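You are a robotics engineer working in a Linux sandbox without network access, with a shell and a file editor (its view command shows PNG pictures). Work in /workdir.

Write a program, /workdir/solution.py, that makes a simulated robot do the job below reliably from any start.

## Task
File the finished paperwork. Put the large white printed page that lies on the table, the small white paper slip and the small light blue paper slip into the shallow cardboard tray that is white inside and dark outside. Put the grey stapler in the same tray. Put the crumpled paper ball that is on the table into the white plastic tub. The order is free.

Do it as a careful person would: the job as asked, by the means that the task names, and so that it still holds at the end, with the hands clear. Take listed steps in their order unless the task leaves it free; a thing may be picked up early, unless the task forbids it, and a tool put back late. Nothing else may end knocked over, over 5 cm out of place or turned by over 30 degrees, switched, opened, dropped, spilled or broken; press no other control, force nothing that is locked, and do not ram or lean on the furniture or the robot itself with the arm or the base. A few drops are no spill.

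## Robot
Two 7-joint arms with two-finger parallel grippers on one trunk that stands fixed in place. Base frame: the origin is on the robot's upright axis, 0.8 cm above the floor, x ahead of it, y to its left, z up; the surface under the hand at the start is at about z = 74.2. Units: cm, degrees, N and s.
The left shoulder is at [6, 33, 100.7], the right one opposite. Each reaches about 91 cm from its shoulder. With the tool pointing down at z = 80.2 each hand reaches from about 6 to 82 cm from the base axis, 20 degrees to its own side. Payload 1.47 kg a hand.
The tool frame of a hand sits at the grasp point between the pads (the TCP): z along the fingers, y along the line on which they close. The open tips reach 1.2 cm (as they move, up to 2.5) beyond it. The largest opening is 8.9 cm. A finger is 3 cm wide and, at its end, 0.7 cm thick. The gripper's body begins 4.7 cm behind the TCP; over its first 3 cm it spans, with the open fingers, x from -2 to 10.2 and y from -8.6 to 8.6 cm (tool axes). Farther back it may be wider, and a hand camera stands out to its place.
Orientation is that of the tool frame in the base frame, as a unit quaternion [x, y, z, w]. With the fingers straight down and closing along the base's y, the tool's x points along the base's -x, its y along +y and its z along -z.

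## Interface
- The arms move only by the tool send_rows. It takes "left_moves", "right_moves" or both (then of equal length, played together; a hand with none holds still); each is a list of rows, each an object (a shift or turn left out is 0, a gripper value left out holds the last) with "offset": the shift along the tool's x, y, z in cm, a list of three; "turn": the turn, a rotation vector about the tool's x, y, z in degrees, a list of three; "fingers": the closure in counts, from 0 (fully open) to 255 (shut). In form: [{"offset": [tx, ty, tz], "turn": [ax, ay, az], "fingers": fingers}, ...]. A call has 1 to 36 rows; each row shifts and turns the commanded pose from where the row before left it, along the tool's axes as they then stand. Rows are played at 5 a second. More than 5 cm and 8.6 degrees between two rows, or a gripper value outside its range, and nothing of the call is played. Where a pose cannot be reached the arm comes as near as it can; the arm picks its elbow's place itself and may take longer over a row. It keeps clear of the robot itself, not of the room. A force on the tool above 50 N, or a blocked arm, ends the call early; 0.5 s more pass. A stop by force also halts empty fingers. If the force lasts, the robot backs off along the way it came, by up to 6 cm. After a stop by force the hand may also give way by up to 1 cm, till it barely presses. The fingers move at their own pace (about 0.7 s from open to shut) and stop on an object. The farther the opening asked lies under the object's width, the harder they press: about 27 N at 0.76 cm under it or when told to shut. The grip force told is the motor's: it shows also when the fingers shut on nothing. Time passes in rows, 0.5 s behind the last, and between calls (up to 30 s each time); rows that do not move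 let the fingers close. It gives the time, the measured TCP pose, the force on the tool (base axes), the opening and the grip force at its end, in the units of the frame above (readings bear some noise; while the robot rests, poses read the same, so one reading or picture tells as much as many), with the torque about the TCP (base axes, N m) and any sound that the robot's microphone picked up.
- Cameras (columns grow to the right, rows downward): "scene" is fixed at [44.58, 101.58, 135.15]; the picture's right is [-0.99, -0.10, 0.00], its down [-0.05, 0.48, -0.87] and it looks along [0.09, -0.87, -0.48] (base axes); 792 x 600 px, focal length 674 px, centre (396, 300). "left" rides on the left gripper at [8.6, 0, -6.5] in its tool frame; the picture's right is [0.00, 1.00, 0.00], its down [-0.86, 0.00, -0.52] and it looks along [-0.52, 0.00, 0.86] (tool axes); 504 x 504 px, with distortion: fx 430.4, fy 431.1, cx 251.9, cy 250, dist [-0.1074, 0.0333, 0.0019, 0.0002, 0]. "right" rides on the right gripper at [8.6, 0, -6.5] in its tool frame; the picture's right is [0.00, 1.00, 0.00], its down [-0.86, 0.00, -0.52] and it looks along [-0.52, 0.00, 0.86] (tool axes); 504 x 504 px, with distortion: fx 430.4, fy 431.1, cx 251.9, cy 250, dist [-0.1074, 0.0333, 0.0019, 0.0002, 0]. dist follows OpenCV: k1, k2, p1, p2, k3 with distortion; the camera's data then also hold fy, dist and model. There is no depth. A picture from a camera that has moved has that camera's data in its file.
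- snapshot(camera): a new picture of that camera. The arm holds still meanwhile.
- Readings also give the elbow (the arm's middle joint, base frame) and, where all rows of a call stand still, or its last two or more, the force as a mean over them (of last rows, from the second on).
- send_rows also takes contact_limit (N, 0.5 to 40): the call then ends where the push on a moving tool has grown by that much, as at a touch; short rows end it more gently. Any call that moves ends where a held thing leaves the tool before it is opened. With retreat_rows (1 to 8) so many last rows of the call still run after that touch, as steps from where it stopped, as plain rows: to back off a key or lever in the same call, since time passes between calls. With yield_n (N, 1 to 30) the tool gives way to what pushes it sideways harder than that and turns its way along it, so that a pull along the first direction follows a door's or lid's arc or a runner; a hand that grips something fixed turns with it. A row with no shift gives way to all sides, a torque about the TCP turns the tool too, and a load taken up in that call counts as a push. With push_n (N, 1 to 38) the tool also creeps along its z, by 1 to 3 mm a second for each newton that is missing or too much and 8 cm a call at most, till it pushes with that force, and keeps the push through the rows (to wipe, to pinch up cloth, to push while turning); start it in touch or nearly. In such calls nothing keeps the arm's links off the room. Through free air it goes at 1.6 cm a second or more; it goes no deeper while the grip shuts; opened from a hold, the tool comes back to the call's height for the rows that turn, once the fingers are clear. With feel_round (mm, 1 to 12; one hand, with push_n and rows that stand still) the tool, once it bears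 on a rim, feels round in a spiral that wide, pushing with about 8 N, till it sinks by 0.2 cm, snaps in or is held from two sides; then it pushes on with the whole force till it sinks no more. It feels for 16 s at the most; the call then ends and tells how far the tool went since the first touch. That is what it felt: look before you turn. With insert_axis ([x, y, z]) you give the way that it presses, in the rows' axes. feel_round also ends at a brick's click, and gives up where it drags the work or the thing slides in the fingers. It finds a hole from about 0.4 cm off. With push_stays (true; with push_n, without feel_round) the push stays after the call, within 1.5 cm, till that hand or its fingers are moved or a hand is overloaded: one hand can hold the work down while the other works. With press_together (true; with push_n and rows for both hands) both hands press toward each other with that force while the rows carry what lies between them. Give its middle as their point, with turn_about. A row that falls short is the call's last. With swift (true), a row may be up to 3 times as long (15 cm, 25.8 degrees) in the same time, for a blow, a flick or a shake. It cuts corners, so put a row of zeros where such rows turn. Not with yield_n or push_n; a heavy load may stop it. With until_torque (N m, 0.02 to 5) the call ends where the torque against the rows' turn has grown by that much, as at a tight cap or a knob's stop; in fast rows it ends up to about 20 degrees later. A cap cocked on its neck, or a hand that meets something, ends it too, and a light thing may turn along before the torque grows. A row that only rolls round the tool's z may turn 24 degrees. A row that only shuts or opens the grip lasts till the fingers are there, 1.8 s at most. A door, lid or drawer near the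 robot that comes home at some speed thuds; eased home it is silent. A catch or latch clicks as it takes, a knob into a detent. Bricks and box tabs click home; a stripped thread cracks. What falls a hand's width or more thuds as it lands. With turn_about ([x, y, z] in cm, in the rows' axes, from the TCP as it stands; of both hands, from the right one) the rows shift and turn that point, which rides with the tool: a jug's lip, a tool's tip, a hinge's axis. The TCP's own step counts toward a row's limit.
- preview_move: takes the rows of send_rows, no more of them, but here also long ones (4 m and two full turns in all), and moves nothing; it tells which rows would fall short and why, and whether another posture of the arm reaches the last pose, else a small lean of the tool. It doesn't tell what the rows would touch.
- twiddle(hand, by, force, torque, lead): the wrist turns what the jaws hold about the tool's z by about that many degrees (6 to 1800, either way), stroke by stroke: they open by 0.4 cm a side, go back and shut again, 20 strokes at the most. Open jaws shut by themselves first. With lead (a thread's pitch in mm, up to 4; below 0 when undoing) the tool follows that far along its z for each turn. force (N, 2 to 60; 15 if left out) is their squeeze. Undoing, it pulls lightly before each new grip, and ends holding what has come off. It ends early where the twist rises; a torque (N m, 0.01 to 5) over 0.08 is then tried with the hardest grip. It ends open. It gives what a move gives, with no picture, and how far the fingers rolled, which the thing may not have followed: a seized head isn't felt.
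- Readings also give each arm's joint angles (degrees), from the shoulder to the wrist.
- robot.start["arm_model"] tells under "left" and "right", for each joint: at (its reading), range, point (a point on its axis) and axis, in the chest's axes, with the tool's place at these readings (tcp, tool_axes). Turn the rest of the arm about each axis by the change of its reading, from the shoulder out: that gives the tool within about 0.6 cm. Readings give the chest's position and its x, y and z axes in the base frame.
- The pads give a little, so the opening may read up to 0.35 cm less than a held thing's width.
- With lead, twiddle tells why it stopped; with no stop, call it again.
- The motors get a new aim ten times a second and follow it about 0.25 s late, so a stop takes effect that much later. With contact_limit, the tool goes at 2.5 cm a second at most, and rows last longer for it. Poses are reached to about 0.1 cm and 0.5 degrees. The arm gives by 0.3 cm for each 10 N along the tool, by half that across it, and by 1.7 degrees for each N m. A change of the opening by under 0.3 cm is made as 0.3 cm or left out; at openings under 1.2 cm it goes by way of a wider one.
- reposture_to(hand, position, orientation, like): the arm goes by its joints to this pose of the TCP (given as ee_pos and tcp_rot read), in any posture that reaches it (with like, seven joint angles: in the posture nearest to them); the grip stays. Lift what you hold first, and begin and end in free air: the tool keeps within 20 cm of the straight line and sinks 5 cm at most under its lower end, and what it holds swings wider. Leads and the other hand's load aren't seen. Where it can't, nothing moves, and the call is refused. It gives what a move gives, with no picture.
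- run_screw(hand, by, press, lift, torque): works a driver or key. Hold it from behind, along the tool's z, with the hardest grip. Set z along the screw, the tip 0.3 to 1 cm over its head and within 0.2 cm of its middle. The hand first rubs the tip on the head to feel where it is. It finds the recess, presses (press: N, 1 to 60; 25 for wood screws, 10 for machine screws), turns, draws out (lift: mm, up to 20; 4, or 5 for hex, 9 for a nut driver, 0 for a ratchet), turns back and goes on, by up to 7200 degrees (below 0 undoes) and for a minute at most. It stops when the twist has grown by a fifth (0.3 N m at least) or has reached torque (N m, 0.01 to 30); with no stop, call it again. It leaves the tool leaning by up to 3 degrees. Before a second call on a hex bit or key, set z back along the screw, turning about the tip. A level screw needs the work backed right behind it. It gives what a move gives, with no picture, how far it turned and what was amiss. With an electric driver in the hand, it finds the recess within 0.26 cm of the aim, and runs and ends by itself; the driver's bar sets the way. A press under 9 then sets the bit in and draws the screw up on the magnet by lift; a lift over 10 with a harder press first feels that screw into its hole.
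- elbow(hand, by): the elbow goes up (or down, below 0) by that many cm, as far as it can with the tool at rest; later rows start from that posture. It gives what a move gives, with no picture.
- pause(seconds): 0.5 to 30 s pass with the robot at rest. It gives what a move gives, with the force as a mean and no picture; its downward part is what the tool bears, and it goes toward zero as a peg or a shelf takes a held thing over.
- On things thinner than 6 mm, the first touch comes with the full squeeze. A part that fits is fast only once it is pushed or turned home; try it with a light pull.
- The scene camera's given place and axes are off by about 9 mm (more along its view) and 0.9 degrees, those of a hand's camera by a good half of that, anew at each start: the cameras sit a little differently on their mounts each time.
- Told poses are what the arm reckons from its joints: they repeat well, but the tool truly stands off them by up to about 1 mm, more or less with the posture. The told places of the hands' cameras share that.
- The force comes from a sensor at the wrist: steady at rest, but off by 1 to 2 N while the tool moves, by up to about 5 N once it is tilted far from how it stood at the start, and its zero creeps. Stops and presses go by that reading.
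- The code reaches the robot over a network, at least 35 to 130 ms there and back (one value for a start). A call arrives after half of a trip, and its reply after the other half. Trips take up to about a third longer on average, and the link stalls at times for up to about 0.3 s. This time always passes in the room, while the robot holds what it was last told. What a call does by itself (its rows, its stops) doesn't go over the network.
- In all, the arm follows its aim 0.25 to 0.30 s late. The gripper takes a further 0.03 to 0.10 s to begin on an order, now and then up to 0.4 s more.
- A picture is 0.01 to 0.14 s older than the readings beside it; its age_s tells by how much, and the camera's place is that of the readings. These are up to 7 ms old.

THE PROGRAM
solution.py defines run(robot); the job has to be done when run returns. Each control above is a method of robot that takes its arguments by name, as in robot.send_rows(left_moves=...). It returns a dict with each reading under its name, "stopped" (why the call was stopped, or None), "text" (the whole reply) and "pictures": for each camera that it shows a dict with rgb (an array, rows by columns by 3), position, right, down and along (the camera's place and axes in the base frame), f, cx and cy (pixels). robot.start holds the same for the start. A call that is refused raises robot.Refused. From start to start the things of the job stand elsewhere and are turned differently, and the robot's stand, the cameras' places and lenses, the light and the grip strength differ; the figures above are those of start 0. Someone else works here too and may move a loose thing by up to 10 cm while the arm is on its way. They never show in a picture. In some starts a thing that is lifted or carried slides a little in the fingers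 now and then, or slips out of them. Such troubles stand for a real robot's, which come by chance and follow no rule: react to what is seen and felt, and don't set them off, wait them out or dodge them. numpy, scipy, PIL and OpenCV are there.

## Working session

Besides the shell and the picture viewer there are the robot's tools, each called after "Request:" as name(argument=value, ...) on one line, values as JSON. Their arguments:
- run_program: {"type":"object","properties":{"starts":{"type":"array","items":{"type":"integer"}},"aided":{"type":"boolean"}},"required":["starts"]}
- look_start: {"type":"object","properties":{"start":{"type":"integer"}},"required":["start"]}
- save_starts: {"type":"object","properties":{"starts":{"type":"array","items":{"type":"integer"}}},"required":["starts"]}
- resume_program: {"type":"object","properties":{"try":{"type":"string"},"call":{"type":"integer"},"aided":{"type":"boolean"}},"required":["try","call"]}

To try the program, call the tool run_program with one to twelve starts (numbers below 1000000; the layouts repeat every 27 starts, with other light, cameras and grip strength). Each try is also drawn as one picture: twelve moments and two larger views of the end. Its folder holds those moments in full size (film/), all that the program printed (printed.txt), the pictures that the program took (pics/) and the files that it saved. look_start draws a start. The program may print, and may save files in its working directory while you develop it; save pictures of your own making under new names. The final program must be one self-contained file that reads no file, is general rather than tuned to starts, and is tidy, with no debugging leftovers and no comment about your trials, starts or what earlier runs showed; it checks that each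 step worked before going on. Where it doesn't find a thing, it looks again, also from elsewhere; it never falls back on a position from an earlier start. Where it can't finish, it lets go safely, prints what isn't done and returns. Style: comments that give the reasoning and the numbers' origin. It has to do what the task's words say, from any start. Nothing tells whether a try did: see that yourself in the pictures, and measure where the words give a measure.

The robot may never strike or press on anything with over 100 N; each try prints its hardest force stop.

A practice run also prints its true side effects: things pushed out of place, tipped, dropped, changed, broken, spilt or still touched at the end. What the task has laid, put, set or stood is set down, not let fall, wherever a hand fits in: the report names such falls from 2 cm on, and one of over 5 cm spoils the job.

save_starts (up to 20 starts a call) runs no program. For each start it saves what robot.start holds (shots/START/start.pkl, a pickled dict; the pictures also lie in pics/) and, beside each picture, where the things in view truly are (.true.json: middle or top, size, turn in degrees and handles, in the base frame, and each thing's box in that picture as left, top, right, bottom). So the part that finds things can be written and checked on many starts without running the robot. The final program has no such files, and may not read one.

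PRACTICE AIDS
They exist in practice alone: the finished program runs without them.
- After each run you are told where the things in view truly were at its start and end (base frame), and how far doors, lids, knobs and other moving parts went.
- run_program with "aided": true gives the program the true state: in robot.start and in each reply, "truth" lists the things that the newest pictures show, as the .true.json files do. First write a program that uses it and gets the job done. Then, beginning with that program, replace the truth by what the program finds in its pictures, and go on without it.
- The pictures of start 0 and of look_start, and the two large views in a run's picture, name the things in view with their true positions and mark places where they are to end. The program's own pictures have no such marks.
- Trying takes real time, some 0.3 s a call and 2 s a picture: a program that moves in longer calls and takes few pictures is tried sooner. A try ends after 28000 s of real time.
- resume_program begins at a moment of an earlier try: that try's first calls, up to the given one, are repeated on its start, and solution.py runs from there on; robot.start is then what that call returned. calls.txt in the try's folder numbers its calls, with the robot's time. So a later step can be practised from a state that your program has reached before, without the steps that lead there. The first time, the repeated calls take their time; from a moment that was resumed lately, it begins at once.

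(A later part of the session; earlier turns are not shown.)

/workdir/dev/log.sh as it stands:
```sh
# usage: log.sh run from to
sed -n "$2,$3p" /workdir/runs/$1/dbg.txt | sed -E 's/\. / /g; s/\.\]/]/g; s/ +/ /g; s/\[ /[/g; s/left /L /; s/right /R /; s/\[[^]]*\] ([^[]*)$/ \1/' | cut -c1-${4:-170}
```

```bash
cd /workdir; cat dev/p5_job.py
```

```text
# --------------------------------------------------------------------------- the job

# Views that cover the desk from several sides: arm, aim, distance, heading, tilt.
SURVEY = [("right", (42, -14), 54, 100, 31), ("right", (35, -25), 38, 10, 0), ("right", (71, -12), 55, 5, 31),
          ("right", (69, -32), 55, -5, 31), ("right", (40, -54), 52, -90, 25), ("left", (42, 35), 54, 60, 31),
          ("left", (45, 15), 40, -20, 5), ("left", (48, 3), 50, -90, 31), ("left", (65, 18), 50, -15, 31)]
# An idle hand waits high up on its own side, and watches the other's half of the desk from there.
WATCH = {"left": ((52, -17), 83, 96, -29), "right": ((45, 26), 78, -90, -27)}
HOVER = 13.0        # fingertips this high pass over the tub, the tallest thing within reach
STAPLER_LIFT = 7.5  # enough for the tray's rim
STATION_Y = -57.0   # right of the robot's base plate (y > -45), the hand has room below the table's edge
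OVERHANG = {"page": 3.9, "slip": 3.3}   # enough for a finger; the paper's middle stays well on the table


def edge_grip(tip, direction, tilt, width):
    """The waypoint for a hand that leans toward `direction` with one finger above the other,
    and has the inner edge of the lower fingertip at `tip`."""
    rot = attitude(direction - 90, tilt * unit(direction))
    return tip - rot.apply([0, width / 2, tip_reach(width)]), rot, width


def standing(xy, z, rot, width, depth):
    """The TCP of a hand whose lowest corner is at z, with the point `depth` beyond the TCP over xy."""
    return at(xy - rot.apply(depth * UP)[:2], z - rot.apply(hand_hull(width))[:, 2].min())


class Desk:
    """What is known of the desk, and the steps of the job."""

    def __init__(self, robot):
        self.robot = robot
        self.left, self.right = Arm(robot, "left"), Arm(robot, "right")
        self.mounts = {"left": np.zeros(6), "right": np.zeros(6)}
        self.arm, self.idle = self.left, self.right
        self.table = 75.0                   # a desk's usual height, till the first survey has measured it
        self.station = self.inward = None   # where paper is taken off the edge, and the way onto the table
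        self.load = self.way_back = None    # what was last gripped, and how to put it back
        self.things = []                    # what lies on the table
        self.contents = {}                  # the last look into each container
        # The ball goes first, out of the slips' way; the stapler last, on top of the page.
        self.todo = ["ball", "page", "slip", "slip", "stapler"]

    # ------------------------------------------------------------------ looking

    def park(self, arm):
        arm.travel(*self.view_pose(*WATCH[arm.side]))

    def use(self, arm):
        """One arm works at a time."""
        if arm is not self.arm:
            other = self.left if arm is self.right else self.right
            self.park(other)
            self.arm, self.idle = arm, other
        return arm

    def snap(self, arm):
        picture = self.robot.snapshot(camera=arm.side)["pictures"][arm.side]
        return View(picture, self.mounts[arm.side], (arm, arm.pos, arm.rot))

    def view_pose(self, xy, distance, heading, tilt):
        """Puts xy a little above the picture's middle, away from the fingers. That ray is
        upright when the tool tilts by 25 degrees."""
        rot = attitude(heading, tilt * unit(heading))
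        return at(xy, self.table) - rot.apply(CAMERA + distance * np.array([-0.42, 0, 0.91])), rot

    def arm_for(self, thing):
        """Each arm looks after its own half of the desk, and so keeps clear of the parked one."""
        if thing.name in ("ball", "tub"):
            return self.left
        if thing.name == "tray" or self.right.stretch(thing.xy) < 78:
            return self.right
        return min(self.left, self.right, key=lambda arm: arm.stretch(thing.xy))

    def look(self, thing, distance, aside=0):
        """A picture from above; tray and page fit in only if they lie across it."""
        arm = self.arm if self.arm.shut else self.use(self.arm_for(thing))
        heading = arm.outward(thing.xy)
        if thing.shape.length > 30:
            heading += wrap(thing.yaw + 90 - heading, 180)
        arm.travel(*arm.first_easy(self.view_pose(thing.xy, distance, heading + turn, tilt)
                                   for tilt in (25, 5, 45) for turn in (aside, 0, 90)))
        return self.snap(arm)

    def lies_free(self, seen, things):
        """Whether it is on the table, and not just a part of one of the other things."""
        return (seen.xy - self.station) @ unit(self.inward) > 0 and all(
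            min(t.distance(seen.xy), seen.distance(t.xy)) > 0 for t in things)

    def survey(self):
        """Looks over the whole desk for the containers and for what is still to be put away."""
        views, far = [], {}
        for side, *aim in SURVEY:
            self.use(getattr(self, side)).travel(*self.view_pose(*aim))
            views.append(self.snap(self.arm))
            if self.station is None and side not in far:
                far[side] = self.snap(self.idle)
        if self.station is None:
            # Only with the far views can a camera's turn be told well from its shift.
            self.table = calibrate(views + list(far.values()), list(self.mounts.values()), self.table)
            self.station, self.inward = table_edge(views, self.table, STATION_Y)
            print('table',self.table,self.station,self.inward,self.mounts,calibrate.dbg[0],np.median(calibrate.dbg[1]),table_edge.dbg)  #DBG
        found = [t for view in views for name in set(self.todo) | {"tray", "tub"}
                 for t in spot(view, name, self.table)]
        self.things, wanted = [], self.todo + ["tray", "tub"]
        # Large things are seldom whole in a picture, and seldom matched by chance: they get a bonus.
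        for thing in sorted(found, key=lambda t: -t.score - t.shape.length / 200):
            if thing.name in wanted and thing.score > thing.shape.sure and self.lies_free(thing, self.things):
                self.things.append(thing)
                wanted.remove(thing.name)
        print('survey',*[f'{t.name} {t.xy.round(1)} {t.yaw:.0f} {t.score:.2f};' for t in self.things])  #DBG

    def known(self, name):
        """The thing of this kind as last seen (of two slips, the one nearer the station)."""
        return min((t for t in self.things if t.name == name), default=None,
                   key=lambda t: np.linalg.norm(t.xy - self.station))

    def others(self, thing):
        return [t for t in self.things if t is not thing]

    def recognise(self, view, thing):
        """Brings the thing's place up to date if the picture shows it. Where it is expected, half
        of its outline will do. What was last carried may have been lost anywhere, and rules out no place."""
        others = [t for t in self.others(thing) if t is not self.load]
        for seen in spot(view, thing.name, self.table):
            print('   seen',seen.name,*seen.xy.round(2),round(seen.yaw,1),round(seen.score,2))  #DBG
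            needed = 0.5 if np.linalg.norm(seen.xy - thing.xy) < 1.5 else thing.shape.sure
            if seen.score > needed and self.lies_free(seen, others):
                thing.xy, thing.yaw, thing.view = seen.xy, thing.yaw + wrap(seen.yaw - thing.yaw, 180), view
                return True
        return False

    def inspect(self, thing):
        """Looks at a thing from above; failing that, from higher up and from other sides. As the arm's
        own shadow can hide it, the last look is from where it was seen before."""
        near = 52 if thing.large else 30   # as close as leaves a margin of 10 cm round it
        if any(self.recognise(self.look(thing, *how), thing) for how in ((near, 0), (54, 70), (54, -70))):
            return True
        if self.arm.shut:
            return False
        arm, *pose = thing.view.stand
        self.use(arm).travel(*pose)
        return self.recognise(self.snap(arm), thing)

    def find(self, name):
        """A thing at its present place. If it isn't where it was, the whole desk is searched."""
        for again in (False, True):
            if again:
                self.survey()
            thing = self.known(name)
            if thing and self.inspect(thing):
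                return thing
        raise Trouble(f"the {name} was not found")

    def glance(self, thing):
        """A look without moving. What is too large for the camera over it, the idle hand sees; as
        that view is only good to half a centimetre, it corrects nothing under a whole one."""
        view = self.snap(self.idle if thing.large else self.arm)
        if thing.large:
            seen = trace(view, thing, self.table)
            print('   watch',thing.name,round(seen.score,2),round(seen.mismatch(thing),2),*(seen.xy-thing.xy).round(2))  #DBG
            if seen.score > 0.52 and seen.mismatch(thing) < 1.0:
                return True
        return self.recognise(view, thing)

    def hover(self, thing, plan, height=HOVER):
        """Goes over the place of work and looks once more, as someone may have moved the thing.
        plan(thing) gives the arm, its waypoint at the thing and anything else; the last plan is returned.
        A shift under 0.7 cm is just added to the waypoint, a larger one is planned anew."""
        for _ in range(4):
            arm, (pos, rot, width), *rest = plan(thing)
            self.use(arm).travel(pos + height * UP, rot)
            before = copy(thing)
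            if not self.glance(thing):
                if not self.inspect(thing):
                    raise Trouble(f"the {thing.name} is gone from its place")
                if before.mismatch(thing) < 0.7:
                    self.use(arm).travel(pos + height * UP, rot)
            if before.mismatch(thing) < 0.7:
                return arm, (pos + at(thing.xy - before.xy, 0), rot, width), *rest
        raise Trouble(f"the {thing.name} doesn't stay in place")

    # ------------------------------------------------------------------ ball and stapler

    def pick(self, thing, arm, tilts, height):
        """Takes it with the grip that has the most room round the hand: the ball from any side, the
        stapler across its base, right down at the table. Returns the pose of the grip."""
        def plan(thing):
            ball, out, grips = thing.name == "ball", arm.outward(thing.xy), []
            if not ball and self.cramped(thing):
                raise Trouble("there is no room for a finger beside it")
            turns, width, z = (range(-105, 106, 15), 8.0, 0.6) if ball else ([wrap(thing.yaw - out, 180)], 6.5, 0.3)
            for turn, tilt in product(turns, tilts):
                rot = attitude(out + turn, tilt * unit(out + turn))
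                pos = standing(thing.xy, z, rot, 3.0, 1.2)
                room = clearance(pos + rot.apply(hand_hull(width)), self.others(thing)).min()
                # Tilted back, the camera comes down among the desk's clutter: that is for tight places only.
                cost = abs(turn) / 200 - min(room, 2.5 if tilt >= 0 else 0)
                grips.append((cost, (pos + self.table * UP, rot, width)))
            grips.sort(key=lambda g: g[0])
            return arm, arm.first_easy(g for _, g in grips if arm.easy((g[0] + HOVER / 2 * UP, g[1])))

        _, (pos, rot, width) = self.hover(thing, plan)
        arm.move((pos + 6.5 * UP, rot, width), step=2)
        arm.move((pos,), step=0.5, contact_limit=6)
        self.load, self.way_back = thing, [(pos + height * UP, rot), (pos, rot)]
        arm.grip(0)
        if not 2 < arm.width < 6:   # both are about 3.3 cm wide in the grip
            raise Trouble("the fingers missed it")
        arm.move((pos + UP,), (pos + height * UP,), step=1.5)
        return pos, rot

    def set_down(self, pos):
        """The descent ends at a touch, in case the thing has slid down in the fingers."""
        arm = self.arm
        arm.send((pos,), step=0.4, contact_limit=5)
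        if arm.pos[2] > pos[2] + 2:
            raise Trouble("it could not be lowered to its place")
        arm.release()
        arm.rise(self.table + HOVER + 3)

    def bin_ball(self, ball, tub):
        def plan(tub):
            """The hand fits in the tub with the jaws along it, and a little back from the middle
            for the camera's sake; leaning raises the camera, but lowers the box opposite it. There
            is room to stand 25 degrees askew, which gets the last joint off its end."""
            headings = sorted((tub.yaw + 90, tub.yaw - 90), key=lambda h: abs(wrap(h - self.left.outward(tub.xy))))
            poses = []
            for skew, (tilt, back), heading in product((0, 25, -25), ((8, 1.8), (0, 3.3)), headings):
                rot = attitude(heading + skew, tilt * unit(heading))
                poses.append((standing(tub.xy - back * unit(heading), self.table + 1.1, rot, 3.0, 1.2), rot, 0))
            return self.left, self.left.first_easy(poses)

        # With its side raised, the camera stays above stamp and pen pot. A far ball needs more lean.
        self.pick(ball, self.left, (15, 30, 0, -15, -28) if self.left.lean_for(ball.xy) < 15 else (30, 45), HOVER)
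        self.set_down(self.hover(tub, plan)[1][0])

    def cramped(self, stapler, shift=0):
        """Whether something stands within 5.2 cm of its middle, where the open fingers have to go."""
        return clearance(at(stapler.xy + shift, 0), self.others(stapler)) < 5.2

    def push_free(self, stapler):
        """Nearly shut, the fingers are no wider than the stapler: they go down 3 cm behind it, and
        push it lengthwise toward the robot till it has room, and 2 cm more."""
        def plan(stapler):
            out = self.right.outward(stapler.xy)
            axis = unit(out + wrap(stapler.yaw - out, 180))
            behind = stapler.xy + (stapler.shape.length / 2 + 3) * axis
            push = next((-d * axis for d in range(2, 25) if not self.cramped(stapler, (2 - d) * axis)), None)
            if push is None or clearance(at(behind, 0), self.others(stapler)) < 1.3:
                raise Trouble("it can't be pushed free")
            rot = attitude(bearing(axis), self.right.lean_for(behind) * axis)
            return self.right, (standing(behind, self.table + 0.6, rot, 0.8, 2.5), rot, 0.8), push, -1.5 * axis

        arm, (pos, rot, width), push, gap = self.hover(stapler, plan)
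        arm.move((pos + 6.5 * UP, rot, width), step=2)
        arm.move((pos,), (pos + at(gap + push, 0),), step=0.5, contact_limit=6)
        stapler.xy = stapler.xy + push
        arm.move((pos + at(push, 0),), step=1)
        arm.rise(self.table + HOVER + 3)
        if not self.inspect(stapler):
            raise Trouble("it did not follow the fingers")

    def take_stapler(self, stapler, place):
        """Returns the function that gives the waypoint for setting it down at a place, lengthwise
        from the table's edge. To stand level at a far place, it is taken with the hand leaning."""
        if self.cramped(stapler):
            self.push_free(stapler)
        tilt = self.right.lean_for(place)
        pos, rot = self.pick(stapler, self.right, (tilt, tilt + 15), STAPLER_LIFT)
        turn = wrap(self.inward - stapler.yaw, 180)
        offset = turned(pos - at(stapler.xy, 0), turn)
        return lambda xy, rise: (at(xy, rise) + offset, Rot.from_euler("z", turn, degrees=True) * rot, 0)

    def in_tray(self, tray, across, along):
        """A place in the tray; `across` counts away from the robot, `along` to its left."""
        close = self.contents["tray"]
        middle = tray.xy + turned(floor_offset(close, self.table), wrap(tray.yaw - close.yaw, 180))
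        return middle + turned([across, along], wrap(tray.yaw + 90, 180))

    def file_stapler(self, stapler, tray):
        """It goes to the tray's right end, beside the slips; floor and page are 0.45 cm thick."""
        def plan(tray):
            return self.right, self.right.first_easy(stand(self.in_tray(tray, across, -13), 0.45)
                                                     for across in (-1, -3, -4.5))

        stand = self.take_stapler(stapler, self.in_tray(tray, -4.5, -13))
        self.set_down(self.hover(tray, plan, STAPLER_LIFT)[1][0])

    def clear_lane(self, paper):
        """Papers are slid along the table's edge; a stapler in that lane is first set farther in."""
        stapler, inward = self.known("stapler"), unit(self.inward)
        if not stapler or not self.inspect(stapler):
            return
        lane = 2 * (self.paper_goal(paper).xy - self.station) @ inward + OVERHANG[paper.name]
        if ((stapler.outline(24)[0] - self.station) @ inward).min() < max(lane, 14):
            places = [self.station + turned([26, along], self.inward) for along in (0, -5, -10)]
            place = max(places, key=lambda xy: min(10, *(t.distance(xy) for t in self.others(stapler))))
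            pos, rot, _ = self.take_stapler(stapler, place)(place, 0)
            self.right.travel(pos + STAPLER_LIFT * UP, rot)
            self.set_down(pos)
            stapler.xy, stapler.yaw = place, self.inward

    # ------------------------------------------------------------------ paper

    def paper_goal(self, paper):
        """The page lies along the edge, as it has to pass the stapler; a slip lies across it."""
        page = paper.name == "page"
        depth = (paper.shape.width if page else paper.shape.length) / 2 - OVERHANG[paper.name]
        goal = Thing(paper.name, self.station + depth * unit(self.inward), self.inward + 90 * page)
        goal.frame = self.inward
        return goal

    def plan_stroke(self, paper):
        """One stroke of two fingertips that takes the paper toward the station. The camera stands
        out low enough to meet the tub, so it faces the other way if that leaves room."""
        arms = [self.right]
        if self.right.lean_for(paper.xy):
            arms = sorted((self.left, self.right), key=lambda a: a.stretch(paper.xy))
        strokes = []
        for turn, arm in product((0,) if paper.large else (-70, -10, 50), arms):
            room, *plan = self.stroke(paper, arm, self.inward + turn)
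            # The hull is generous, so a way may be a little tight. An upright hand is worth some room.
            if room > -2:
                strokes.append((min(room, 1) - arm.lean_for(paper.xy) / 12, plan))
                if strokes[-1][0] > 0.5:
                    break
        if not strokes:
            raise Trouble("there is no free way to the table's edge")
        return max(strokes, key=lambda s: s[0])[1]

    def stroke(self, paper, arm, heading):
        """The least room on the way, the arm, the first and the further waypoints, and the paper's last place."""
        goal, inward = self.paper_goal(paper), unit(self.inward)
        twists = wrap(goal.yaw - paper.yaw, 15) + 15.0 * np.arange(-8, 9)
        # `press` is where the fingers go from the paper's middle; it keeps them over the table.
        if paper.large:
            width, press, twist = 6.0, 5 * inward, wrap(goal.yaw - paper.yaw, 180)
            twists = np.linspace(twist, 0, 1 + int(abs(twist) / 7))
        elif np.linalg.norm(paper.xy - goal.xy) < 8:
            width, press, heading = 3.0, 1.5 * inward, self.inward
        else:
            # A long stroke ends short of the edge, for a look before the slip goes out over it.
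            width, press = 3.0, np.zeros(2)
            goal.xy += 5 * inward
        far, tilt = self.right.lean_for(paper.xy) > 0, arm.lean_for(paper.xy)
        if tilt:
            heading = arm.outward(paper.xy)
        rot = attitude(heading, tilt * unit(heading))
        hand = standing(press, 0, rot, width, tip_reach(width))

        def allowed(points, twist):
            """Between 24 and 70 cm from the shoulder, and clear of the last joint's end."""
            out = points + turned(hand, twist) - arm.shoulder
            facing = np.abs(wrap(heading + twist - np.degrees(np.arctan2(out[..., 1], out[..., 0]))))
            return far | (facing < 130) & (np.abs(np.hypot(out[..., 0], out[..., 1]) - 47) < 23)

        hull = hand + rot.apply(hand_hull(width))
        way = plan_slide(paper, goal, self.others(paper), hull[hull[:, 2] < 11.5], [0] if far else twists, allowed)
        poses = [(at(xy, self.table) + turned(hand, twist), Rot.from_euler("z", twist, degrees=True) * rot, width)
                 for *xy, twist, _ in way]
        if far:
            # It ends where the right hand can take over upright, or the lean has become too much.
            poses = poses[:4] + list(takewhile(arm.easy, poses[4:np.argmax(self.right.stretch(way) < 63) + 1]))
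            way = way[:len(poses)]
        print('   way',arm.side,round(heading),round(tilt),way[::6].round(1).tolist(),way[-1].round(1),way[:,3].min().round(1))  #DBG
        return way[:, 3].min(), arm, poses[0], poses[1:], way[-1]

    def slide_out(self, paper):
        """Paper can't be pinched off the table, so it is slid until it stands out over the edge."""
        self.clear_lane(paper)
        for _ in range(8):
            goal = self.paper_goal(paper)
            miss = np.abs([*turned(paper.xy - goal.xy, -self.inward), wrap(paper.yaw - goal.yaw, 180)])
            if np.all(miss < (0.6, 2.5, 3 if paper.large else 8)):   # across the edge, along it, turn
                return
            arm, (pos, rot, width), stroke, end = self.hover(paper, self.plan_stroke)
            arm.move((pos + 3 * UP, rot, width), step=2.5)
            arm.move((pos + 0.5 * UP,), step=0.5, contact_limit=8)
            # Pads grip paper better than wood does; 4 N are clear of the force sensor's drift.
            arm.send(*[(None,)] * 5, push_n=4)
            sink = (arm.pos[2] - pos[2]) * UP
            print('   sink',sink[2])  #DBG
            try:
                arm.move(*[(p + sink, r) for p, r, _ in stroke], step=1.5, turn=5.1, push_n=4)
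            finally:
                paper.xy, paper.yaw = end[:2] + (arm.pos - stroke[-1][0])[:2], paper.yaw + end[2]
            arm.rise(self.table + HOVER + 3)
            if not (paper.name == "slip" and self.glance(paper) or self.inspect(paper)):
                raise Trouble(f"the {paper.name} did not follow the fingers")
        raise Trouble(f"the {paper.name} could not be brought to the table's edge")

    def scoop(self, paper):
        """Passes one finger under the paper's free end and takes it by its faces. Returns how far
        the paper's middle lies beyond the fingertips."""
        arm, page = self.use(self.right), paper.name == "page"
        middle, along = turned(paper.xy - self.station, -self.inward)
        out = (paper.shape.width if page else paper.shape.length) / 2 - middle

        def tip(inward, height, width, tilt=58):
            """At 58 degrees the wrist stays well above the seats behind the table."""
            xy = self.station + turned([inward, along], self.inward)
            return edge_grip(at(xy, self.table + height), self.inward, tilt, width)

        arm.travel(*tip(-out - 1.2, 12, 5)[:2])
        arm.move(tip(-out - 1.2, 2, 5), step=2.5)
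        # The finger dives along its own length (tan 32 degrees = 0.62), so its face doesn't lift the
        # paper on the way, and comes up 0.7 cm short of the table's edge.
        arm.move(tip(-out - 1.2, -0.6, 5), tip(-0.7, -0.6 - 0.62 * (out + 0.3), 5), tip(-0.7, 0.8, 5), step=0.8)
        # Paper is lifted in over the table. The page folds like a tent unless it hangs straight down.
        lift = [tip(4, 10, 0, 30), tip(12, 17, 0, 5), tip(17, 25.5, 0, 0)] if page else [tip(8, 14, 0)]
        self.load, self.way_back = paper, lift[::-1] + [tip(1, 1.5, 0)]
        # The jaws shut in steps, so that the hand can keep the lower finger in its place.
        arm.send(*[tip(-0.7, 0.8, width) for width in (4.3, 3.6, 2.9, 2.2, 1.5, 0, 0, 0)])
        if not arm.holds():
            raise Trouble("the fingers missed it")
        arm.move(*lift, step=1.5, turn=4)
        return middle + 0.9

    def file_page(self, page, tray):
        def tip(lean, across, height, tilt, width=0):
            """To reach a far tray the hand tilts by `lean` at least; the page's lower edge then
            hangs 0.12 cm farther out for each degree."""
            extra = max(lean - tilt, 0)
            return edge_grip(at(self.in_tray(tray, across - 0.12 * extra, 0), self.table + 0.3 + height),
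                             wrap(tray.yaw + 90, 180), tilt + extra, width)

        def plan(tray):
            *waypoint, lean = self.right.first_easy((*tip(lean, -8.5, hang + 6.5, 0), lean) for lean in range(0, 33, 4))
            return self.right, waypoint, lean

        self.slide_out(page)
        middle = self.scoop(page)
        hang = middle + page.shape.width / 2
        arm, _, lean = self.hover(tray, plan, 0)
        print('   floor',self.in_tray(tray,0,0),lean)  #DBG
        # Lowered on its edge, the page would crumple. Instead it is drawn back over the near rim
        # (12.5 cm from the middle), which bends it forward, and then fed in as down a chute.
        way = [(-8.5, hang + 1.5, 0), (-13.5, hang + 1, 0), (-17.5, 18, 10), (-21.5, 15, 20), (-23, 11.8, 25),
               (-20, 10, 25), (-16, 9, 25), (-11, 7, 25), (-middle, 2.5, 22)]
        arm.move(*[tip(lean, *point) for point in way], step=1, turn=3)
        arm.grip(2.5)
        arm.move(tip(lean, -middle - 4, 6.5, 22, 2.5), step=0.7)
        arm.move(tip(lean, -middle - 6, HOVER + 2, 15, 2.5))

    def file_slip(self, slip, tray):
        """The slips go one behind the other. The hand leans along the tray, or more across it
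        where it would not reach otherwise."""
        def tip(across, direction, back, height, width=0):
            direction += wrap(tray.yaw + 90, 180)
            xy = self.in_tray(tray, across, 6 if self.todo.count("slip") == 2 else -6) - back * unit(direction)
            return edge_grip(at(xy, self.table + 0.3 + height), direction, 45, width)

        def plan(tray):
            ways = []
            for way in ((0, 90), (-2.5, 90), (-5, 90), (-3.5, 60), (-1, 30)):
                pos, rot, width = tip(*way, 0, 1.6, 2.0)
                if fits_in(tray, pos - self.table * UP + rot.apply(hand_hull(width))):
                    ways.append((*tip(*way, -2, 5), way))
            *waypoint, way = self.right.first_easy(ways)
            return self.right, waypoint, way

        self.slide_out(slip)
        self.scoop(slip)
        arm, waypoint, way = self.hover(tray, plan, 9)
        arm.move(waypoint, tip(*way, 0, 1.6), step=1)
        arm.grip(2.0)
        arm.send(tip(*way, 4, 4.5, 2.0), step=0.7)
        arm.rise(self.table + HOVER + 3)

    # ------------------------------------------------------------------ the whole

    def let_go(self):
        """After trouble: what is held goes back to where it came from, and the hand rises clear."""
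        arm = self.arm
        if arm.holds():
            pos, rot = self.way_back[0][:2]
            arm.send((at(arm.pos, max(arm.pos[2], pos[2])),), step=1.5)
            arm.send(*arm.arc(pos, rot, step=2.5, turn=5))
            arm.send(*self.way_back, step=0.5, turn=4, contact_limit=5)
        if arm.shut:
            self.load.xy = arm.pos[:2]   # where to look for it first
            arm.release()
        arm.send((arm.pos - arm.rot.apply(5 * UP),), step=1)
        arm.rise(self.table + HOVER + 3)

    def attempt(self, name, step):
        """Runs a step and gives its result, or None after trouble."""
        try:
            return step()
        except (Trouble, self.robot.Refused) as trouble:
            print(f"Trouble with the {name}: {trouble}")
            self.let_go()

    def put_away(self, name):
        """Tries till a look into the container shows something new. After trouble that is looked
        for, too: what slips from the fingers may well land inside."""
        home = "tub" if name == "ball" else "tray"
        step = {"ball": self.bin_ball, "page": self.file_page, "slip": self.file_slip, "stapler": self.file_stapler}

        def look_inside():
            self.contents[home] = copy(self.find(home))
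            return self.contents[home]

        if not self.things:
            self.survey()
        before = self.contents.get(home) or look_inside()
        for _ in range(3):
            print('=====',name)  #DBG
            thing = self.find(name)
            self.attempt(name, lambda: step[name](thing, self.known(home) or copy(before)))
            # A slip, the ball or the stapler marks 10 to 25 square cm, the page's print 190; noise under 2.
            area = changed_area(before, look_inside(), self.table)
            print('   changed',area)  #DBG
            if self.load is thing and area > (80 if name == "page" else 4.5):
                self.things = self.others(thing)
                self.todo.remove(name)
                return

    def work(self):
        # A second round, as what hid a thing or stood in its way may be gone by then.
        for _ in range(2):
            for name in list(self.todo):
                self.attempt(name, lambda: self.put_away(name))
        self.attempt("hand", lambda: self.park(self.arm))
        print("Not put away: " + ", ".join(self.todo) if self.todo else "All is put away.")


def run(robot):
    Desk(robot).work()
```

```bash
cd /workdir; sh dev/log.sh 025_start5054 1 48 200; ls runs/025_start5054 runs/025_start5054/film runs/025_start5054/pics | head -80
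```

```text
 L 582.0 [46.11 39.12 122.53] [96 3 -29] 8.87 [-0.4 -0.4 -0.3] [-26 -3 -0 81 29 110 78]  
 R 582.0 [66.98 -26.24 117.49] [-8 25 -4] 8.87 [0 -0.2 -0.1] [20 10 -13 80 -5 66 16]  
 L 582.8 [46.09 39.12 122.73] [96 4 -29] 8.87 [-0.7 -0.2 0 ] [-26 -4 -0 82 29 110 78]  
 R 586.6 [43.63 -23.84 118.8 ] [100 -6 31] 8.87 [-0.4 0.2 -0.1] [17 -13 -19 98 27 100 -98]  
 R 590.1 [42.35 -23.74 103.07] [10 0 0] 8.87 [-0.4 -0.5 0.2] [8 -20 5 127 2 73 3]  
 R 592.3 [61.12 -12.78 119.82] [5 31 3] 8.87 [0 -0.1 0.4] [10 1 14 89 -11 61 21]  
 R 594.9 [58.99 -31.05 119.84] [-5 31 -3] 8.87 [0.1 -0.4 0.4] [1 -11 3 103 -5 58 10]  
 R 598.0 [39.93 -48.8 117.58] [-90 0 -25] 8.87 [-0.4 -0.2 -0.2] [-19 -24 7 111 -21 88 78]  
 R 601.0 [45 -24.82 121.41] [-90 -0 27] 8.87 [-0.4 0 0 ] [-10 -12 4 93 28 101 89]  
 L 603.6 [36.91 26.51 118.81] [59 16 27] 8.87 [-0.7 0.3 0.7] [-11 -39 28 116 -12 89 72]  
 L 605.3 [37.08 26.44 118.79] [60 15 27] 8.87 [-0.4 -0.1 0.3] [34 -31 1 114 -30 98 92]  
 L 608.4 [50.2 13.08 105.44] [-20 5 -2] 8.87 [-0.1 -0.2 -0.2] [45 -3 -20 107 -2 71 6]  
 L 611.2 [47.98 12.48 114.9 ] [-90 -0 -31] 8.87 [-0.3 0 0.5] [51 -12 -34 104 24 78 -77]  
 L 612.8 [48.03 12.45 114.8 ] [-90 0 -31] 8.87 [-0.3 -0.3 -0.1] [12 -9 -1 104 30 80 -83]  
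 L 615.6 [55.77 20.51 114.82] [-15 30 -8] 8.87 [0.1 -0.2 0.3] [0 -16 12 116 6 50 -5]  
table 74.88944194230358 [21.03650316 -57 ] -6.8427734126309625 {'left': array([-0.38060192, -0.19686042, 0.08308536, -0.00744836, 0.25638175,
 -0.16897038]), 'right': array([-0.12741956, -0.16057083, 0.30398112, -0.2934532 , 0.12278119,
 -0.04235319])} 40 0.06164677186856456 (np.float32(61.627277), np.float32(18.031324))
survey tray [72.2 -26.8] 83 0.96; tub [43.6 27.7] 34 1.00; stapler  0 1.00;
 L 624.2 [46.11 39.1 122.6 ] [96 3 -29] 8.87 [-0.3 -0.3 -0.1] [-19 -4 -7 82 28 110 78]  
 R 627.5 [67.02 -26.22 117.54] [-7 25 -3] 8.87 [-0.5 -0.2 0.4] [-1 10 11 79 -10 67 18]  
 seen tray 72.22 -26.89 82.8 0.82
===== stapler
 R 630.1 [55.75 -46.72 95.32] [-16 24 -7] 8.87 [0 -0.4 0.4] [-14 -4 -2 134 0 26 0]  
 seen stapler 60.58 -48.16 177.2 0.95
 R 631.8 [69.09 -48.58 90.84] [-3 -0 0] 8.87 [-0.7 -0.4 -0.6] [-14 39 -0 71 0 70 -11]  
 seen stapler 59.62 -48.11 -2.2 0.76
 R 632.7 [68.11 -48.31 91.06] [-2 0 -0] 8.87 [-0.2 0.3 -0.4] [-14 36 -0 76 -0 68 -12]  
 seen stapler 59.69 -48.1 177.9 0.75
 R 634.3 [68.26 -48.51 84.57] [-2 0 0] 0.75 [-0.4 -0.4 0.3] [-14 40 0 80 0 60 -12]  
 R 636.7 [68.27 -48.56 81.45] [-2 0 0] 0.71 [-1.5 -0.4 2.1] [-14 43 0 81 0 57 -12]  stopped in row 9 (right hand): the force on the tool changed by as much as was asked; the commanded pose now lies on
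Trouble with the stapler: stopped in row 9 (R hand): the force on the tool changed by as much as was asked; the commanded pose now lies on the row's line, as far along as the tool got
 R 638.5 [68.24 -48.5 86.43] [-2 0 0] 0.75 [-0.6 -0.1 -0.2] [-14 39 -0 78 0 62 -12]  
 R 639.9 [68.28 -48.5 90.88] [-2 0 0] 0.75 [-0.4 -0.2 -0.3] [-14 37 -0 74 0 68 -12]  
 R 642.6 [67.15 -26.14 117.47] [-7 25 -3] 8.84 [-0.1 -0.4 0.4] [6 10 4 79 -8 67 18]  
 seen tray 72.27 -26.88 82.9 0.78
 changed 0.2016
===== stapler
 R 646.0 [54.63 -46.58 95.49] [-16 24 -7] 8.84 [-0.2 -0.3 0.1] [-7 -7 -9 136 -2 26 2]  
 seen stapler 60.6 -48.13 177.1 0.97
 R 648.3 [69.1 -48.56 90.96] [-3 -0 -0] 8.84 [-0.5 -0.2 -0.3] [-9 39 -7 71 4 70 -13]  
 seen stapler 59.63 -48.09 -2.1 0.79
 R 649.9 [68.16 -48.41 90.95] [-2 0 0] 8.84 [-0.3 0.2 -0.1] [-10 37 -6 75 4 68 -14]  
 seen stapler 59.68 -48.09 178.0 0.78
 R 651.4 [68.25 -48.4 84.44] [-2 -0 0] 0.88 [-0.3 -0.3 0.3] [-10 41 -6 79 5 60 -15]  
 R 653.2 [68.23 -48.44 82.29] [-2 -0 0] 0.85 [-0.2 -0.4 0.6] [-10 42 -6 80 5 58 -15]  stopped in row 6 (right hand): the force on the tool changed by as much as was asked; the commanded pose now lies 
Trouble with the stapler: stopped in row 6 (R hand): the force on the tool changed by as much as was asked; the commanded pose now lies on the row's line, as far along as the tool got
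 R 655.0 [68.23 -48.41 87.27] [-2 -0 0] 0.88 [-0.5 0 -0.1] [-10 39 -6 78 4 64 -14]  
runs/025_start5054:
calls.txt
dbg.txt
film
film.png
pics
printed.txt
solution.py

runs/025_start5054/film:
00_0s.png
01_24s.png
02_63s.png
03_87s.png
04_114s.png
05_176s.png
06_226s.png
07_314s.png
08_393s.png
09_493s.png
10_680s.png
11_728s.png

runs/025_start5054/pics:
334_right.json
334_right.png
335_left.json
335_left.png
337_right.json
337_right.png
339_right.json
339_right.png
341_right.json
341_right.png
343_right.json
343_right.png
347_left.json
347_left.png
348_right.json
348_right.png
350_left.json
350_left.png
354_left.json
354_left.png
356_left.json
356_left.png
359_right.json
359_right.png
361_right.json
361_right.png
363_right.json
363_right.png
365_right.json
365_right.png
371_right.json
371_right.png
374_right.json
374_right.png
376_right.json
376_right.png
378_right.json
378_right.png
384_right.json
384_right.png
386_right.json
386_right.png
388_right.json
388_right.png
390_right.json
390_right.png
396_right.json
396_right.png
398_right.json
398_right.png
401_right.json
401_right.png
403_right.json
403_right.png
409_right.json
409_right.png
```

```bash
cd /workdir; cat dev/p1_arm.py dev/p4_plan.py
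```

```text
"""Files the paperwork: page, slips and stapler go into the cardboard tray, the paper ball into the tub.

The hand cameras survey the desk and calibrate themselves on its print and wood grain. Things are
found by their outlines, and looked at once more right before they are touched. Ball and stapler
are picked from above. Paper is slid with two fingertips until it stands out over the table's
edge, and is taken there by its faces. A thing counts as put away only when a picture shows
something new in its container.

Units are cm, degrees and N; places are in the robot's base frame.
"""
from collections import namedtuple
from copy import copy
from itertools import combinations, product, takewhile

import cv2
import numpy as np
from scipy import ndimage
from scipy.optimize import least_squares
from scipy.spatial.transform import Rotation as Rot

UP = np.array([0.0, 0.0, 1.0])
OPEN = 8.9                            # the largest opening of the jaws
CAMERA = np.array([8.6, 0.0, -6.5])   # where a hand's camera sits, in the tool frame


class Trouble(Exception):
    """A step did not work out; the caller looks again and may retry."""


# --------------------------------------------------------------------------- geometry

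def unit(degrees):
    return np.array([np.cos(np.radians(degrees)), np.sin(np.radians(degrees))])


def bearing(v):
    return float(np.degrees(np.arctan2(v[1], v[0])))


def wrap(degrees, period=360):
    return (degrees + period / 2) % period - period / 2


def turned(points, degrees):
    """Points (2D or 3D) turned about the upright axis."""
    c, s = unit(degrees)
    out = np.array(points, float)
    out[..., :2] = out[..., :2] @ np.array([[c, s], [-s, c]])
    return out


def at(xy, z):
    return np.array([xy[0], xy[1], z], float)


def attitude(heading, lean=(0, 0)):
    """Tool orientation: fingers down with the camera toward `heading`, then tipped so that
    the fingers point toward the horizontal vector `lean` by its length in degrees."""
    tip = Rot.from_rotvec([lean[1], -lean[0], 0], degrees=True)
    return tip * Rot.from_euler("xz", [180, heading], degrees=True)


def heading_and_lean(rot):
    """The inverse of attitude()."""
    z = rot.apply(UP)
    lean = unit(bearing(z)) * np.degrees(np.arccos(np.clip(-z[2], -1, 1)))
    tip = Rot.from_rotvec([lean[1], -lean[0], 0], degrees=True)
    return bearing((tip.inv() * rot).apply([1, 0, 0])), lean


def tip_reach(width):
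    """How far the fingertips stand beyond the TCP: they swing out from 1.2 to 2.5 cm as the jaws close."""
    return float(np.interp(width, [0, 3, 4.5, 6, 7.5, OPEN], [2.5, 2.5, 2.35, 2.1, 1.7, 1.2]))


# --------------------------------------------------------------------------- arms

class Arm:
    """One arm, driven by absolute poses. A waypoint is (position, orientation, opening);
    entries that are None or left out keep their last value."""

    def __init__(self, robot, side):
        self.robot, self.side = robot, side
        self.model = robot.start["arm_model"][side]
        self.chest = np.array(robot.start["chest position"])
        self.shoulder = self.chest + self.model["point"][0]
        self.shut = False
        self.note(robot.start)

    def note(self, reply):
        """Takes over a reply's readings; returns why its call was stopped."""
        self.pos = np.array(reply[self.side + "_ee_pos"], float)
        self.rot = Rot.from_quat(reply[self.side + "_tcp_rot"])
        self.width = reply[self.side + "_gripper_width"]
        self.joints = np.array(reply[self.side + "_joint angles"])
        print('  ',self.side,reply['clock'],self.pos,np.round(np.hstack(heading_and_lean(self.rot))),self.width,np.array(reply[self.side+"_wrist_force"]),self.joints.round(),np.round(reply[self.side+'_elbow']),reply['stopped'] or '',reply.get('sound',''))  #DBG
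        return reply["stopped"]

    def rows(self, way, step, turn):
        """Rows of at most `step` cm and `turn` degrees (the robot takes 5 and 8.6), and where they end."""
        pos, rot, fingers, rows = self.pos, self.rot, {}, []
        for point in way:
            goal, goal_rot, width = (*point, None, None)[:3]
            if width is not None:
                fingers = {"fingers": int(round(255 * (1 - np.clip(width / OPEN, 0, 1))))}
            shift = np.zeros(3) if goal is None else goal - pos
            twist = np.zeros(3) if goal_rot is None else (rot.inv() * goal_rot).as_rotvec(degrees=True)
            n = max(1, int(np.ceil(max(np.linalg.norm(shift) / step, np.linalg.norm(twist) / turn))))
            for _ in range(n):
                rows.append({"offset": rot.inv().apply(shift / n).tolist(), "turn": (twist / n).tolist(), **fingers})
                rot = rot * Rot.from_rotvec(twist / n, degrees=True)
            pos = pos + shift
        return rows, pos

    def send(self, *way, step=4.0, turn=8.0, **options):
        """Plays the waypoints. Returns why the call was stopped (or None) and the miss in cm."""
        rows, goal = self.rows(way, step, turn)
        if "fingers" in rows[-1]:
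            self.shut = rows[-1]["fingers"] == 255
        for i in range(0, len(rows), 36):   # the most that one call takes
            stopped = self.note(self.robot.send_rows(**{self.side + "_moves": rows[i:i + 36]}, **options))
            if stopped:
                break
        return stopped, self.pos - goal

    def move(self, *way, **options):
        """Like send(), for moves that have to arrive."""
        stopped, miss = self.send(*way, **options)
        if self.shut and not self.holds():
            raise Trouble("it slipped out of the fingers")
        if stopped or np.linalg.norm(miss) > 1.0:
            raise Trouble(stopped or f"the {self.side} hand fell short by {np.linalg.norm(miss):.1f} cm")

    def arc(self, goal, rot, width=None, step=4.0, turn=7.5):
        """Waypoints round the shoulder: a straight line could run into the arm's own column.
        The camera's heading is counted from 'outward', as the last joint ends at 'inward'."""
        def polar(pos, rot):
            out = (pos - self.shoulder)[:2]
            heading, lean = heading_and_lean(rot)
            a = bearing(out)
            return np.array([a, np.linalg.norm(out), pos[2], wrap(heading - a), *turned(lean, -a)])

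        def pose(v):
            pos = at(self.shoulder[:2] + v[1] * unit(v[0]), v[2])
            return pos, attitude(v[0] + v[3], turned(v[4:], v[0])), width

        first, last = polar(self.pos, self.rot), polar(goal, rot)
        fine = [pose(v) for v in np.linspace(first, last, 21)]
        pace = max(max(np.linalg.norm(b[0] - a[0]) / step, np.degrees((a[1].inv() * b[1]).magnitude()) / turn)
                   for a, b in zip(fine, fine[1:]))
        return [pose(v) for v in np.linspace(first, last, int(20.5 * pace) + 2)[1:]]

    def forward(self, joints):
        """The tool's place and axes at these joint angles."""
        m, rot, shift = self.model, np.eye(3), np.zeros(3)
        for axis, point, change in zip(m["axis"], m["point"], np.radians(joints - m["at"])):
            step = cv2.Rodrigues(np.array(axis) * change)[0]
            shift = shift + rot @ (point - step @ point)
            rot = rot @ step
        return self.chest + shift + rot @ m["tcp"], rot @ np.transpose(m["tool_axes"])

    def posture(self, goal, rot):
        """The joint angles for a pose with the elbow on top (third joint at zero), where it is
        far from all furniture; None if that is out of reach or near the end of a joint."""
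        def error(joints):
            pos, axes = self.forward(joints)
            return np.r_[pos - goal, 20 * (axes - rot.as_matrix()).ravel(), joints[2]]

        sign = self.model["axis"][0][2]
        out = bearing(goal - self.shoulder)
        guess = [sign * out, 0, 0, 110, 0, 60, -sign * wrap(heading_and_lean(rot)[0] - out)]
        fit = least_squares(error, guess, max_nfev=25)
        low, high = np.transpose(self.model["range"])
        return fit.x if fit.cost < 0.005 and np.all((low + 4 < fit.x) & (fit.x < high - 4)) else None

    def easy(self, waypoint):
        """Whether it is in reach without stretching the elbow or straightening the wrist (there
        the arm swings about)."""
        joints = self.posture(*waypoint[:2])
        return joints is not None and joints[3] > 50 and joints[5] > 10

    def first_easy(self, waypoints):
        for waypoint in filter(self.easy, waypoints):
            return waypoint
        raise Trouble(f"a place is out of the {self.side} hand's reach")

    def travel(self, goal, rot):
        """Takes the hand to a pose in free air: gently with a load; otherwise it opens on the way,
        and the elbow goes back on top if it has wandered."""
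        if self.shut:
            return self.move(*self.arc(goal, rot, step=2.5, turn=5))
        stopped, miss = self.send(*self.arc(goal, rot, OPEN))
        if stopped:
            raise Trouble(stopped)
        if np.linalg.norm(miss) > 0.5 or abs(self.joints[2]) > 25 or self.joints[5] < 0:
            like = self.posture(goal, rot)
            self.note(self.robot.reposture_to(hand=self.side, position=goal.tolist(),
                                              orientation=rot.as_quat().tolist(),
                                              like=(self.joints if like is None else like).tolist()))

    def rise(self, z):
        """Up to z, the first 5 cm straight. Far out the reach shrinks with the height, so the
        hand then draws in as well."""
        up = max(z - self.pos[2], 0)
        goal = self.pos + up * UP
        if self.stretch(goal) > 60 and not self.easy((goal, self.rot)):
            goal -= at(4 * unit(self.outward(goal)), 0)
        self.send((self.pos + min(up, 5) * UP,), (goal,), step=1.7)

    def grip(self, width):
        self.send((None, None, width), (None,))   # the second row lets the fingers settle

    def release(self):
        """Opens wide for all but paper: the ball, squeezed to 3.4 cm, springs back to over 5."""
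        self.grip(7.5 if self.width > 1 else 2.0)

    def holds(self):
        """Shut on nothing, the opening reads 0; on a sheet of paper 0.16 cm."""
        return self.shut and self.width > 0.07

    def outward(self, xy):
        """The direction from the shoulder to a place."""
        return bearing(xy[:2] - self.shoulder[:2])

    def lean_for(self, xy):
        """Upright, the hand works up to 68 cm from the shoulder; each degree that the fingers
        lean outward adds 0.45 cm."""
        return float(np.clip((self.stretch(xy) - 68) / 0.45, 0, 45))

    def stretch(self, xy):
        """How far places lie from the shoulder, seen from above."""
        return np.linalg.norm(xy[..., :2] - self.shoulder[:2], axis=-1)


# --------------------------------------------------------------------------- planning

def hand_hull(width):
    """Points round fingers, knuckles, body, camera and the box opposite it, in the tool frame.
    The sizes come from the gripper's data and from pictures of the hand."""
    tip, half = tip_reach(width), width / 2
    z = np.linspace(tip, -14, 12)
    levels = [-14, -9, tip - 7.5, tip - 4.5, tip]
    x = np.interp(z, levels, [3.7, 2.5, 2, 1.5, 1.5])
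    y = np.interp(z, levels, [5.2, 5.2 + 0.5 * half, 5.5 + 0.7 * half, half + 1.3, half + 0.7])
    rings = [np.column_stack([i * x, j * y, z]) for i in (-1, 1) for j in (-1, -0.4, 0.4, 1)]
    boxes = [*product((6.8, 10.4), (-1.8, 1.8), (-4.4, -8.5)), *product((-4, -6), (-2, 2), (-8.8, -13))]
    return np.vstack(rings + [boxes])


def clearance(points, things):
    """How far points (z counted from the table) keep from the things that stand up."""
    gaps = [np.maximum(t.distance(points), points[..., 2] - t.shape.top) for t in things if t.shape.top > 1]
    return np.min(gaps + [np.full(points.shape[:-1], 99.0)], 0)


def fits_in(box, points):
    """Whether points (z counted from the table) are all above a container's rim or well within it."""
    return np.all((points[:, 2] > box.shape.top + 0.4) | (box.distance(points) < -1.3))


def plan_slide(paper, goal, things, hull, twists, allowed):
    """The cheapest way to slide a paper to the Thing `goal`, as rows of (x, y, twist, room).

    `goal.frame` is the direction onto the table; the paper never comes nearer to the edge than at
    the goal. `hull` is the hand, from the paper's middle. allowed(points, twist) tells where the
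    arm can follow. The search runs on a 1 cm grid with one layer for each of the twists.
    """
    start = turned(paper.xy - goal.xy, -goal.frame)
    low = np.floor([min(0, start[0] + 0.5), min(0, start[1]) - 10])
    grid = turned(level_grid(low, np.maximum(start, 0) + 12, 0, 1.0), goal.frame) + at(goal.xy, 0)
    rim = paper.outline(24)[0] - paper.xy
    cost, room = np.zeros((2, len(twists), *grid.shape[:2]))
    left = np.full(cost.shape, 1e9)
    for k, twist in enumerate(twists):
        sheet = Thing(paper.name, (0, 0), paper.yaw + twist)
        gap = hand = clearance(grid[:, :, None] + turned(hull, twist), things).min(2)
        for thing in things:
            foot = 2.0 if thing.name == "tub" else 0.0   # the tub narrows downward
            gap = np.minimum(gap, foot + thing.distance(grid[:, :, None, :2] + turned(rim, twist)).min(2))
            gap = np.minimum(gap, foot + sheet.distance(thing.outline(24)[0] - grid[:, :, None, :2]).min(2))
        room[k] = np.minimum(hand, np.maximum(gap, -1.5))   # paper that brushes a thing does little harm
        # Costs are in cm of detour; they begin where less than 3 cm are free.
        cost[k] = 2 * np.maximum(3 - gap, 0) ** 2 + 1000 * ~allowed(grid, twist)
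        if abs(wrap(sheet.yaw - goal.yaw, 180)) < 1 or len(twists) == 1:
            left[k, int(-low[0]), int(-low[1])] = 0
    # The cost that is left spreads out from the goal; the way then runs downhill, and is smoothed.
    steps = np.linalg.norm(np.mgrid[-1:2, -1:2, -1:2], axis=0)
    steps[1, 1, 1] = 1e9
    for _ in range(sum(cost.shape)):
        left = np.minimum(left, cost + ndimage.grey_erosion(left, structure=-steps, mode="constant", cval=1e9))
    left = np.pad(left, 1, constant_values=1e10)
    cells = [np.r_[np.abs(twists).argmin(), np.round(start - low)].astype(int)]
    while left[tuple(cells[-1] + 1)] > 0:
        k, i, j = cells[-1]
        cells.append(cells[-1] - 1 + np.unravel_index((left[k:k + 3, i:i + 3, j:j + 3] + steps).argmin(), steps.shape))
    way = np.array([(*grid[i, j, :2], twists[k], room[k, i, j]) for k, i, j in cells + cells[-1:]])
    way[0, :3] = *paper.xy, 0
    way[1:-1] = (way[:-2] + way[1:-1] + way[2:]) / 3
    return way
```

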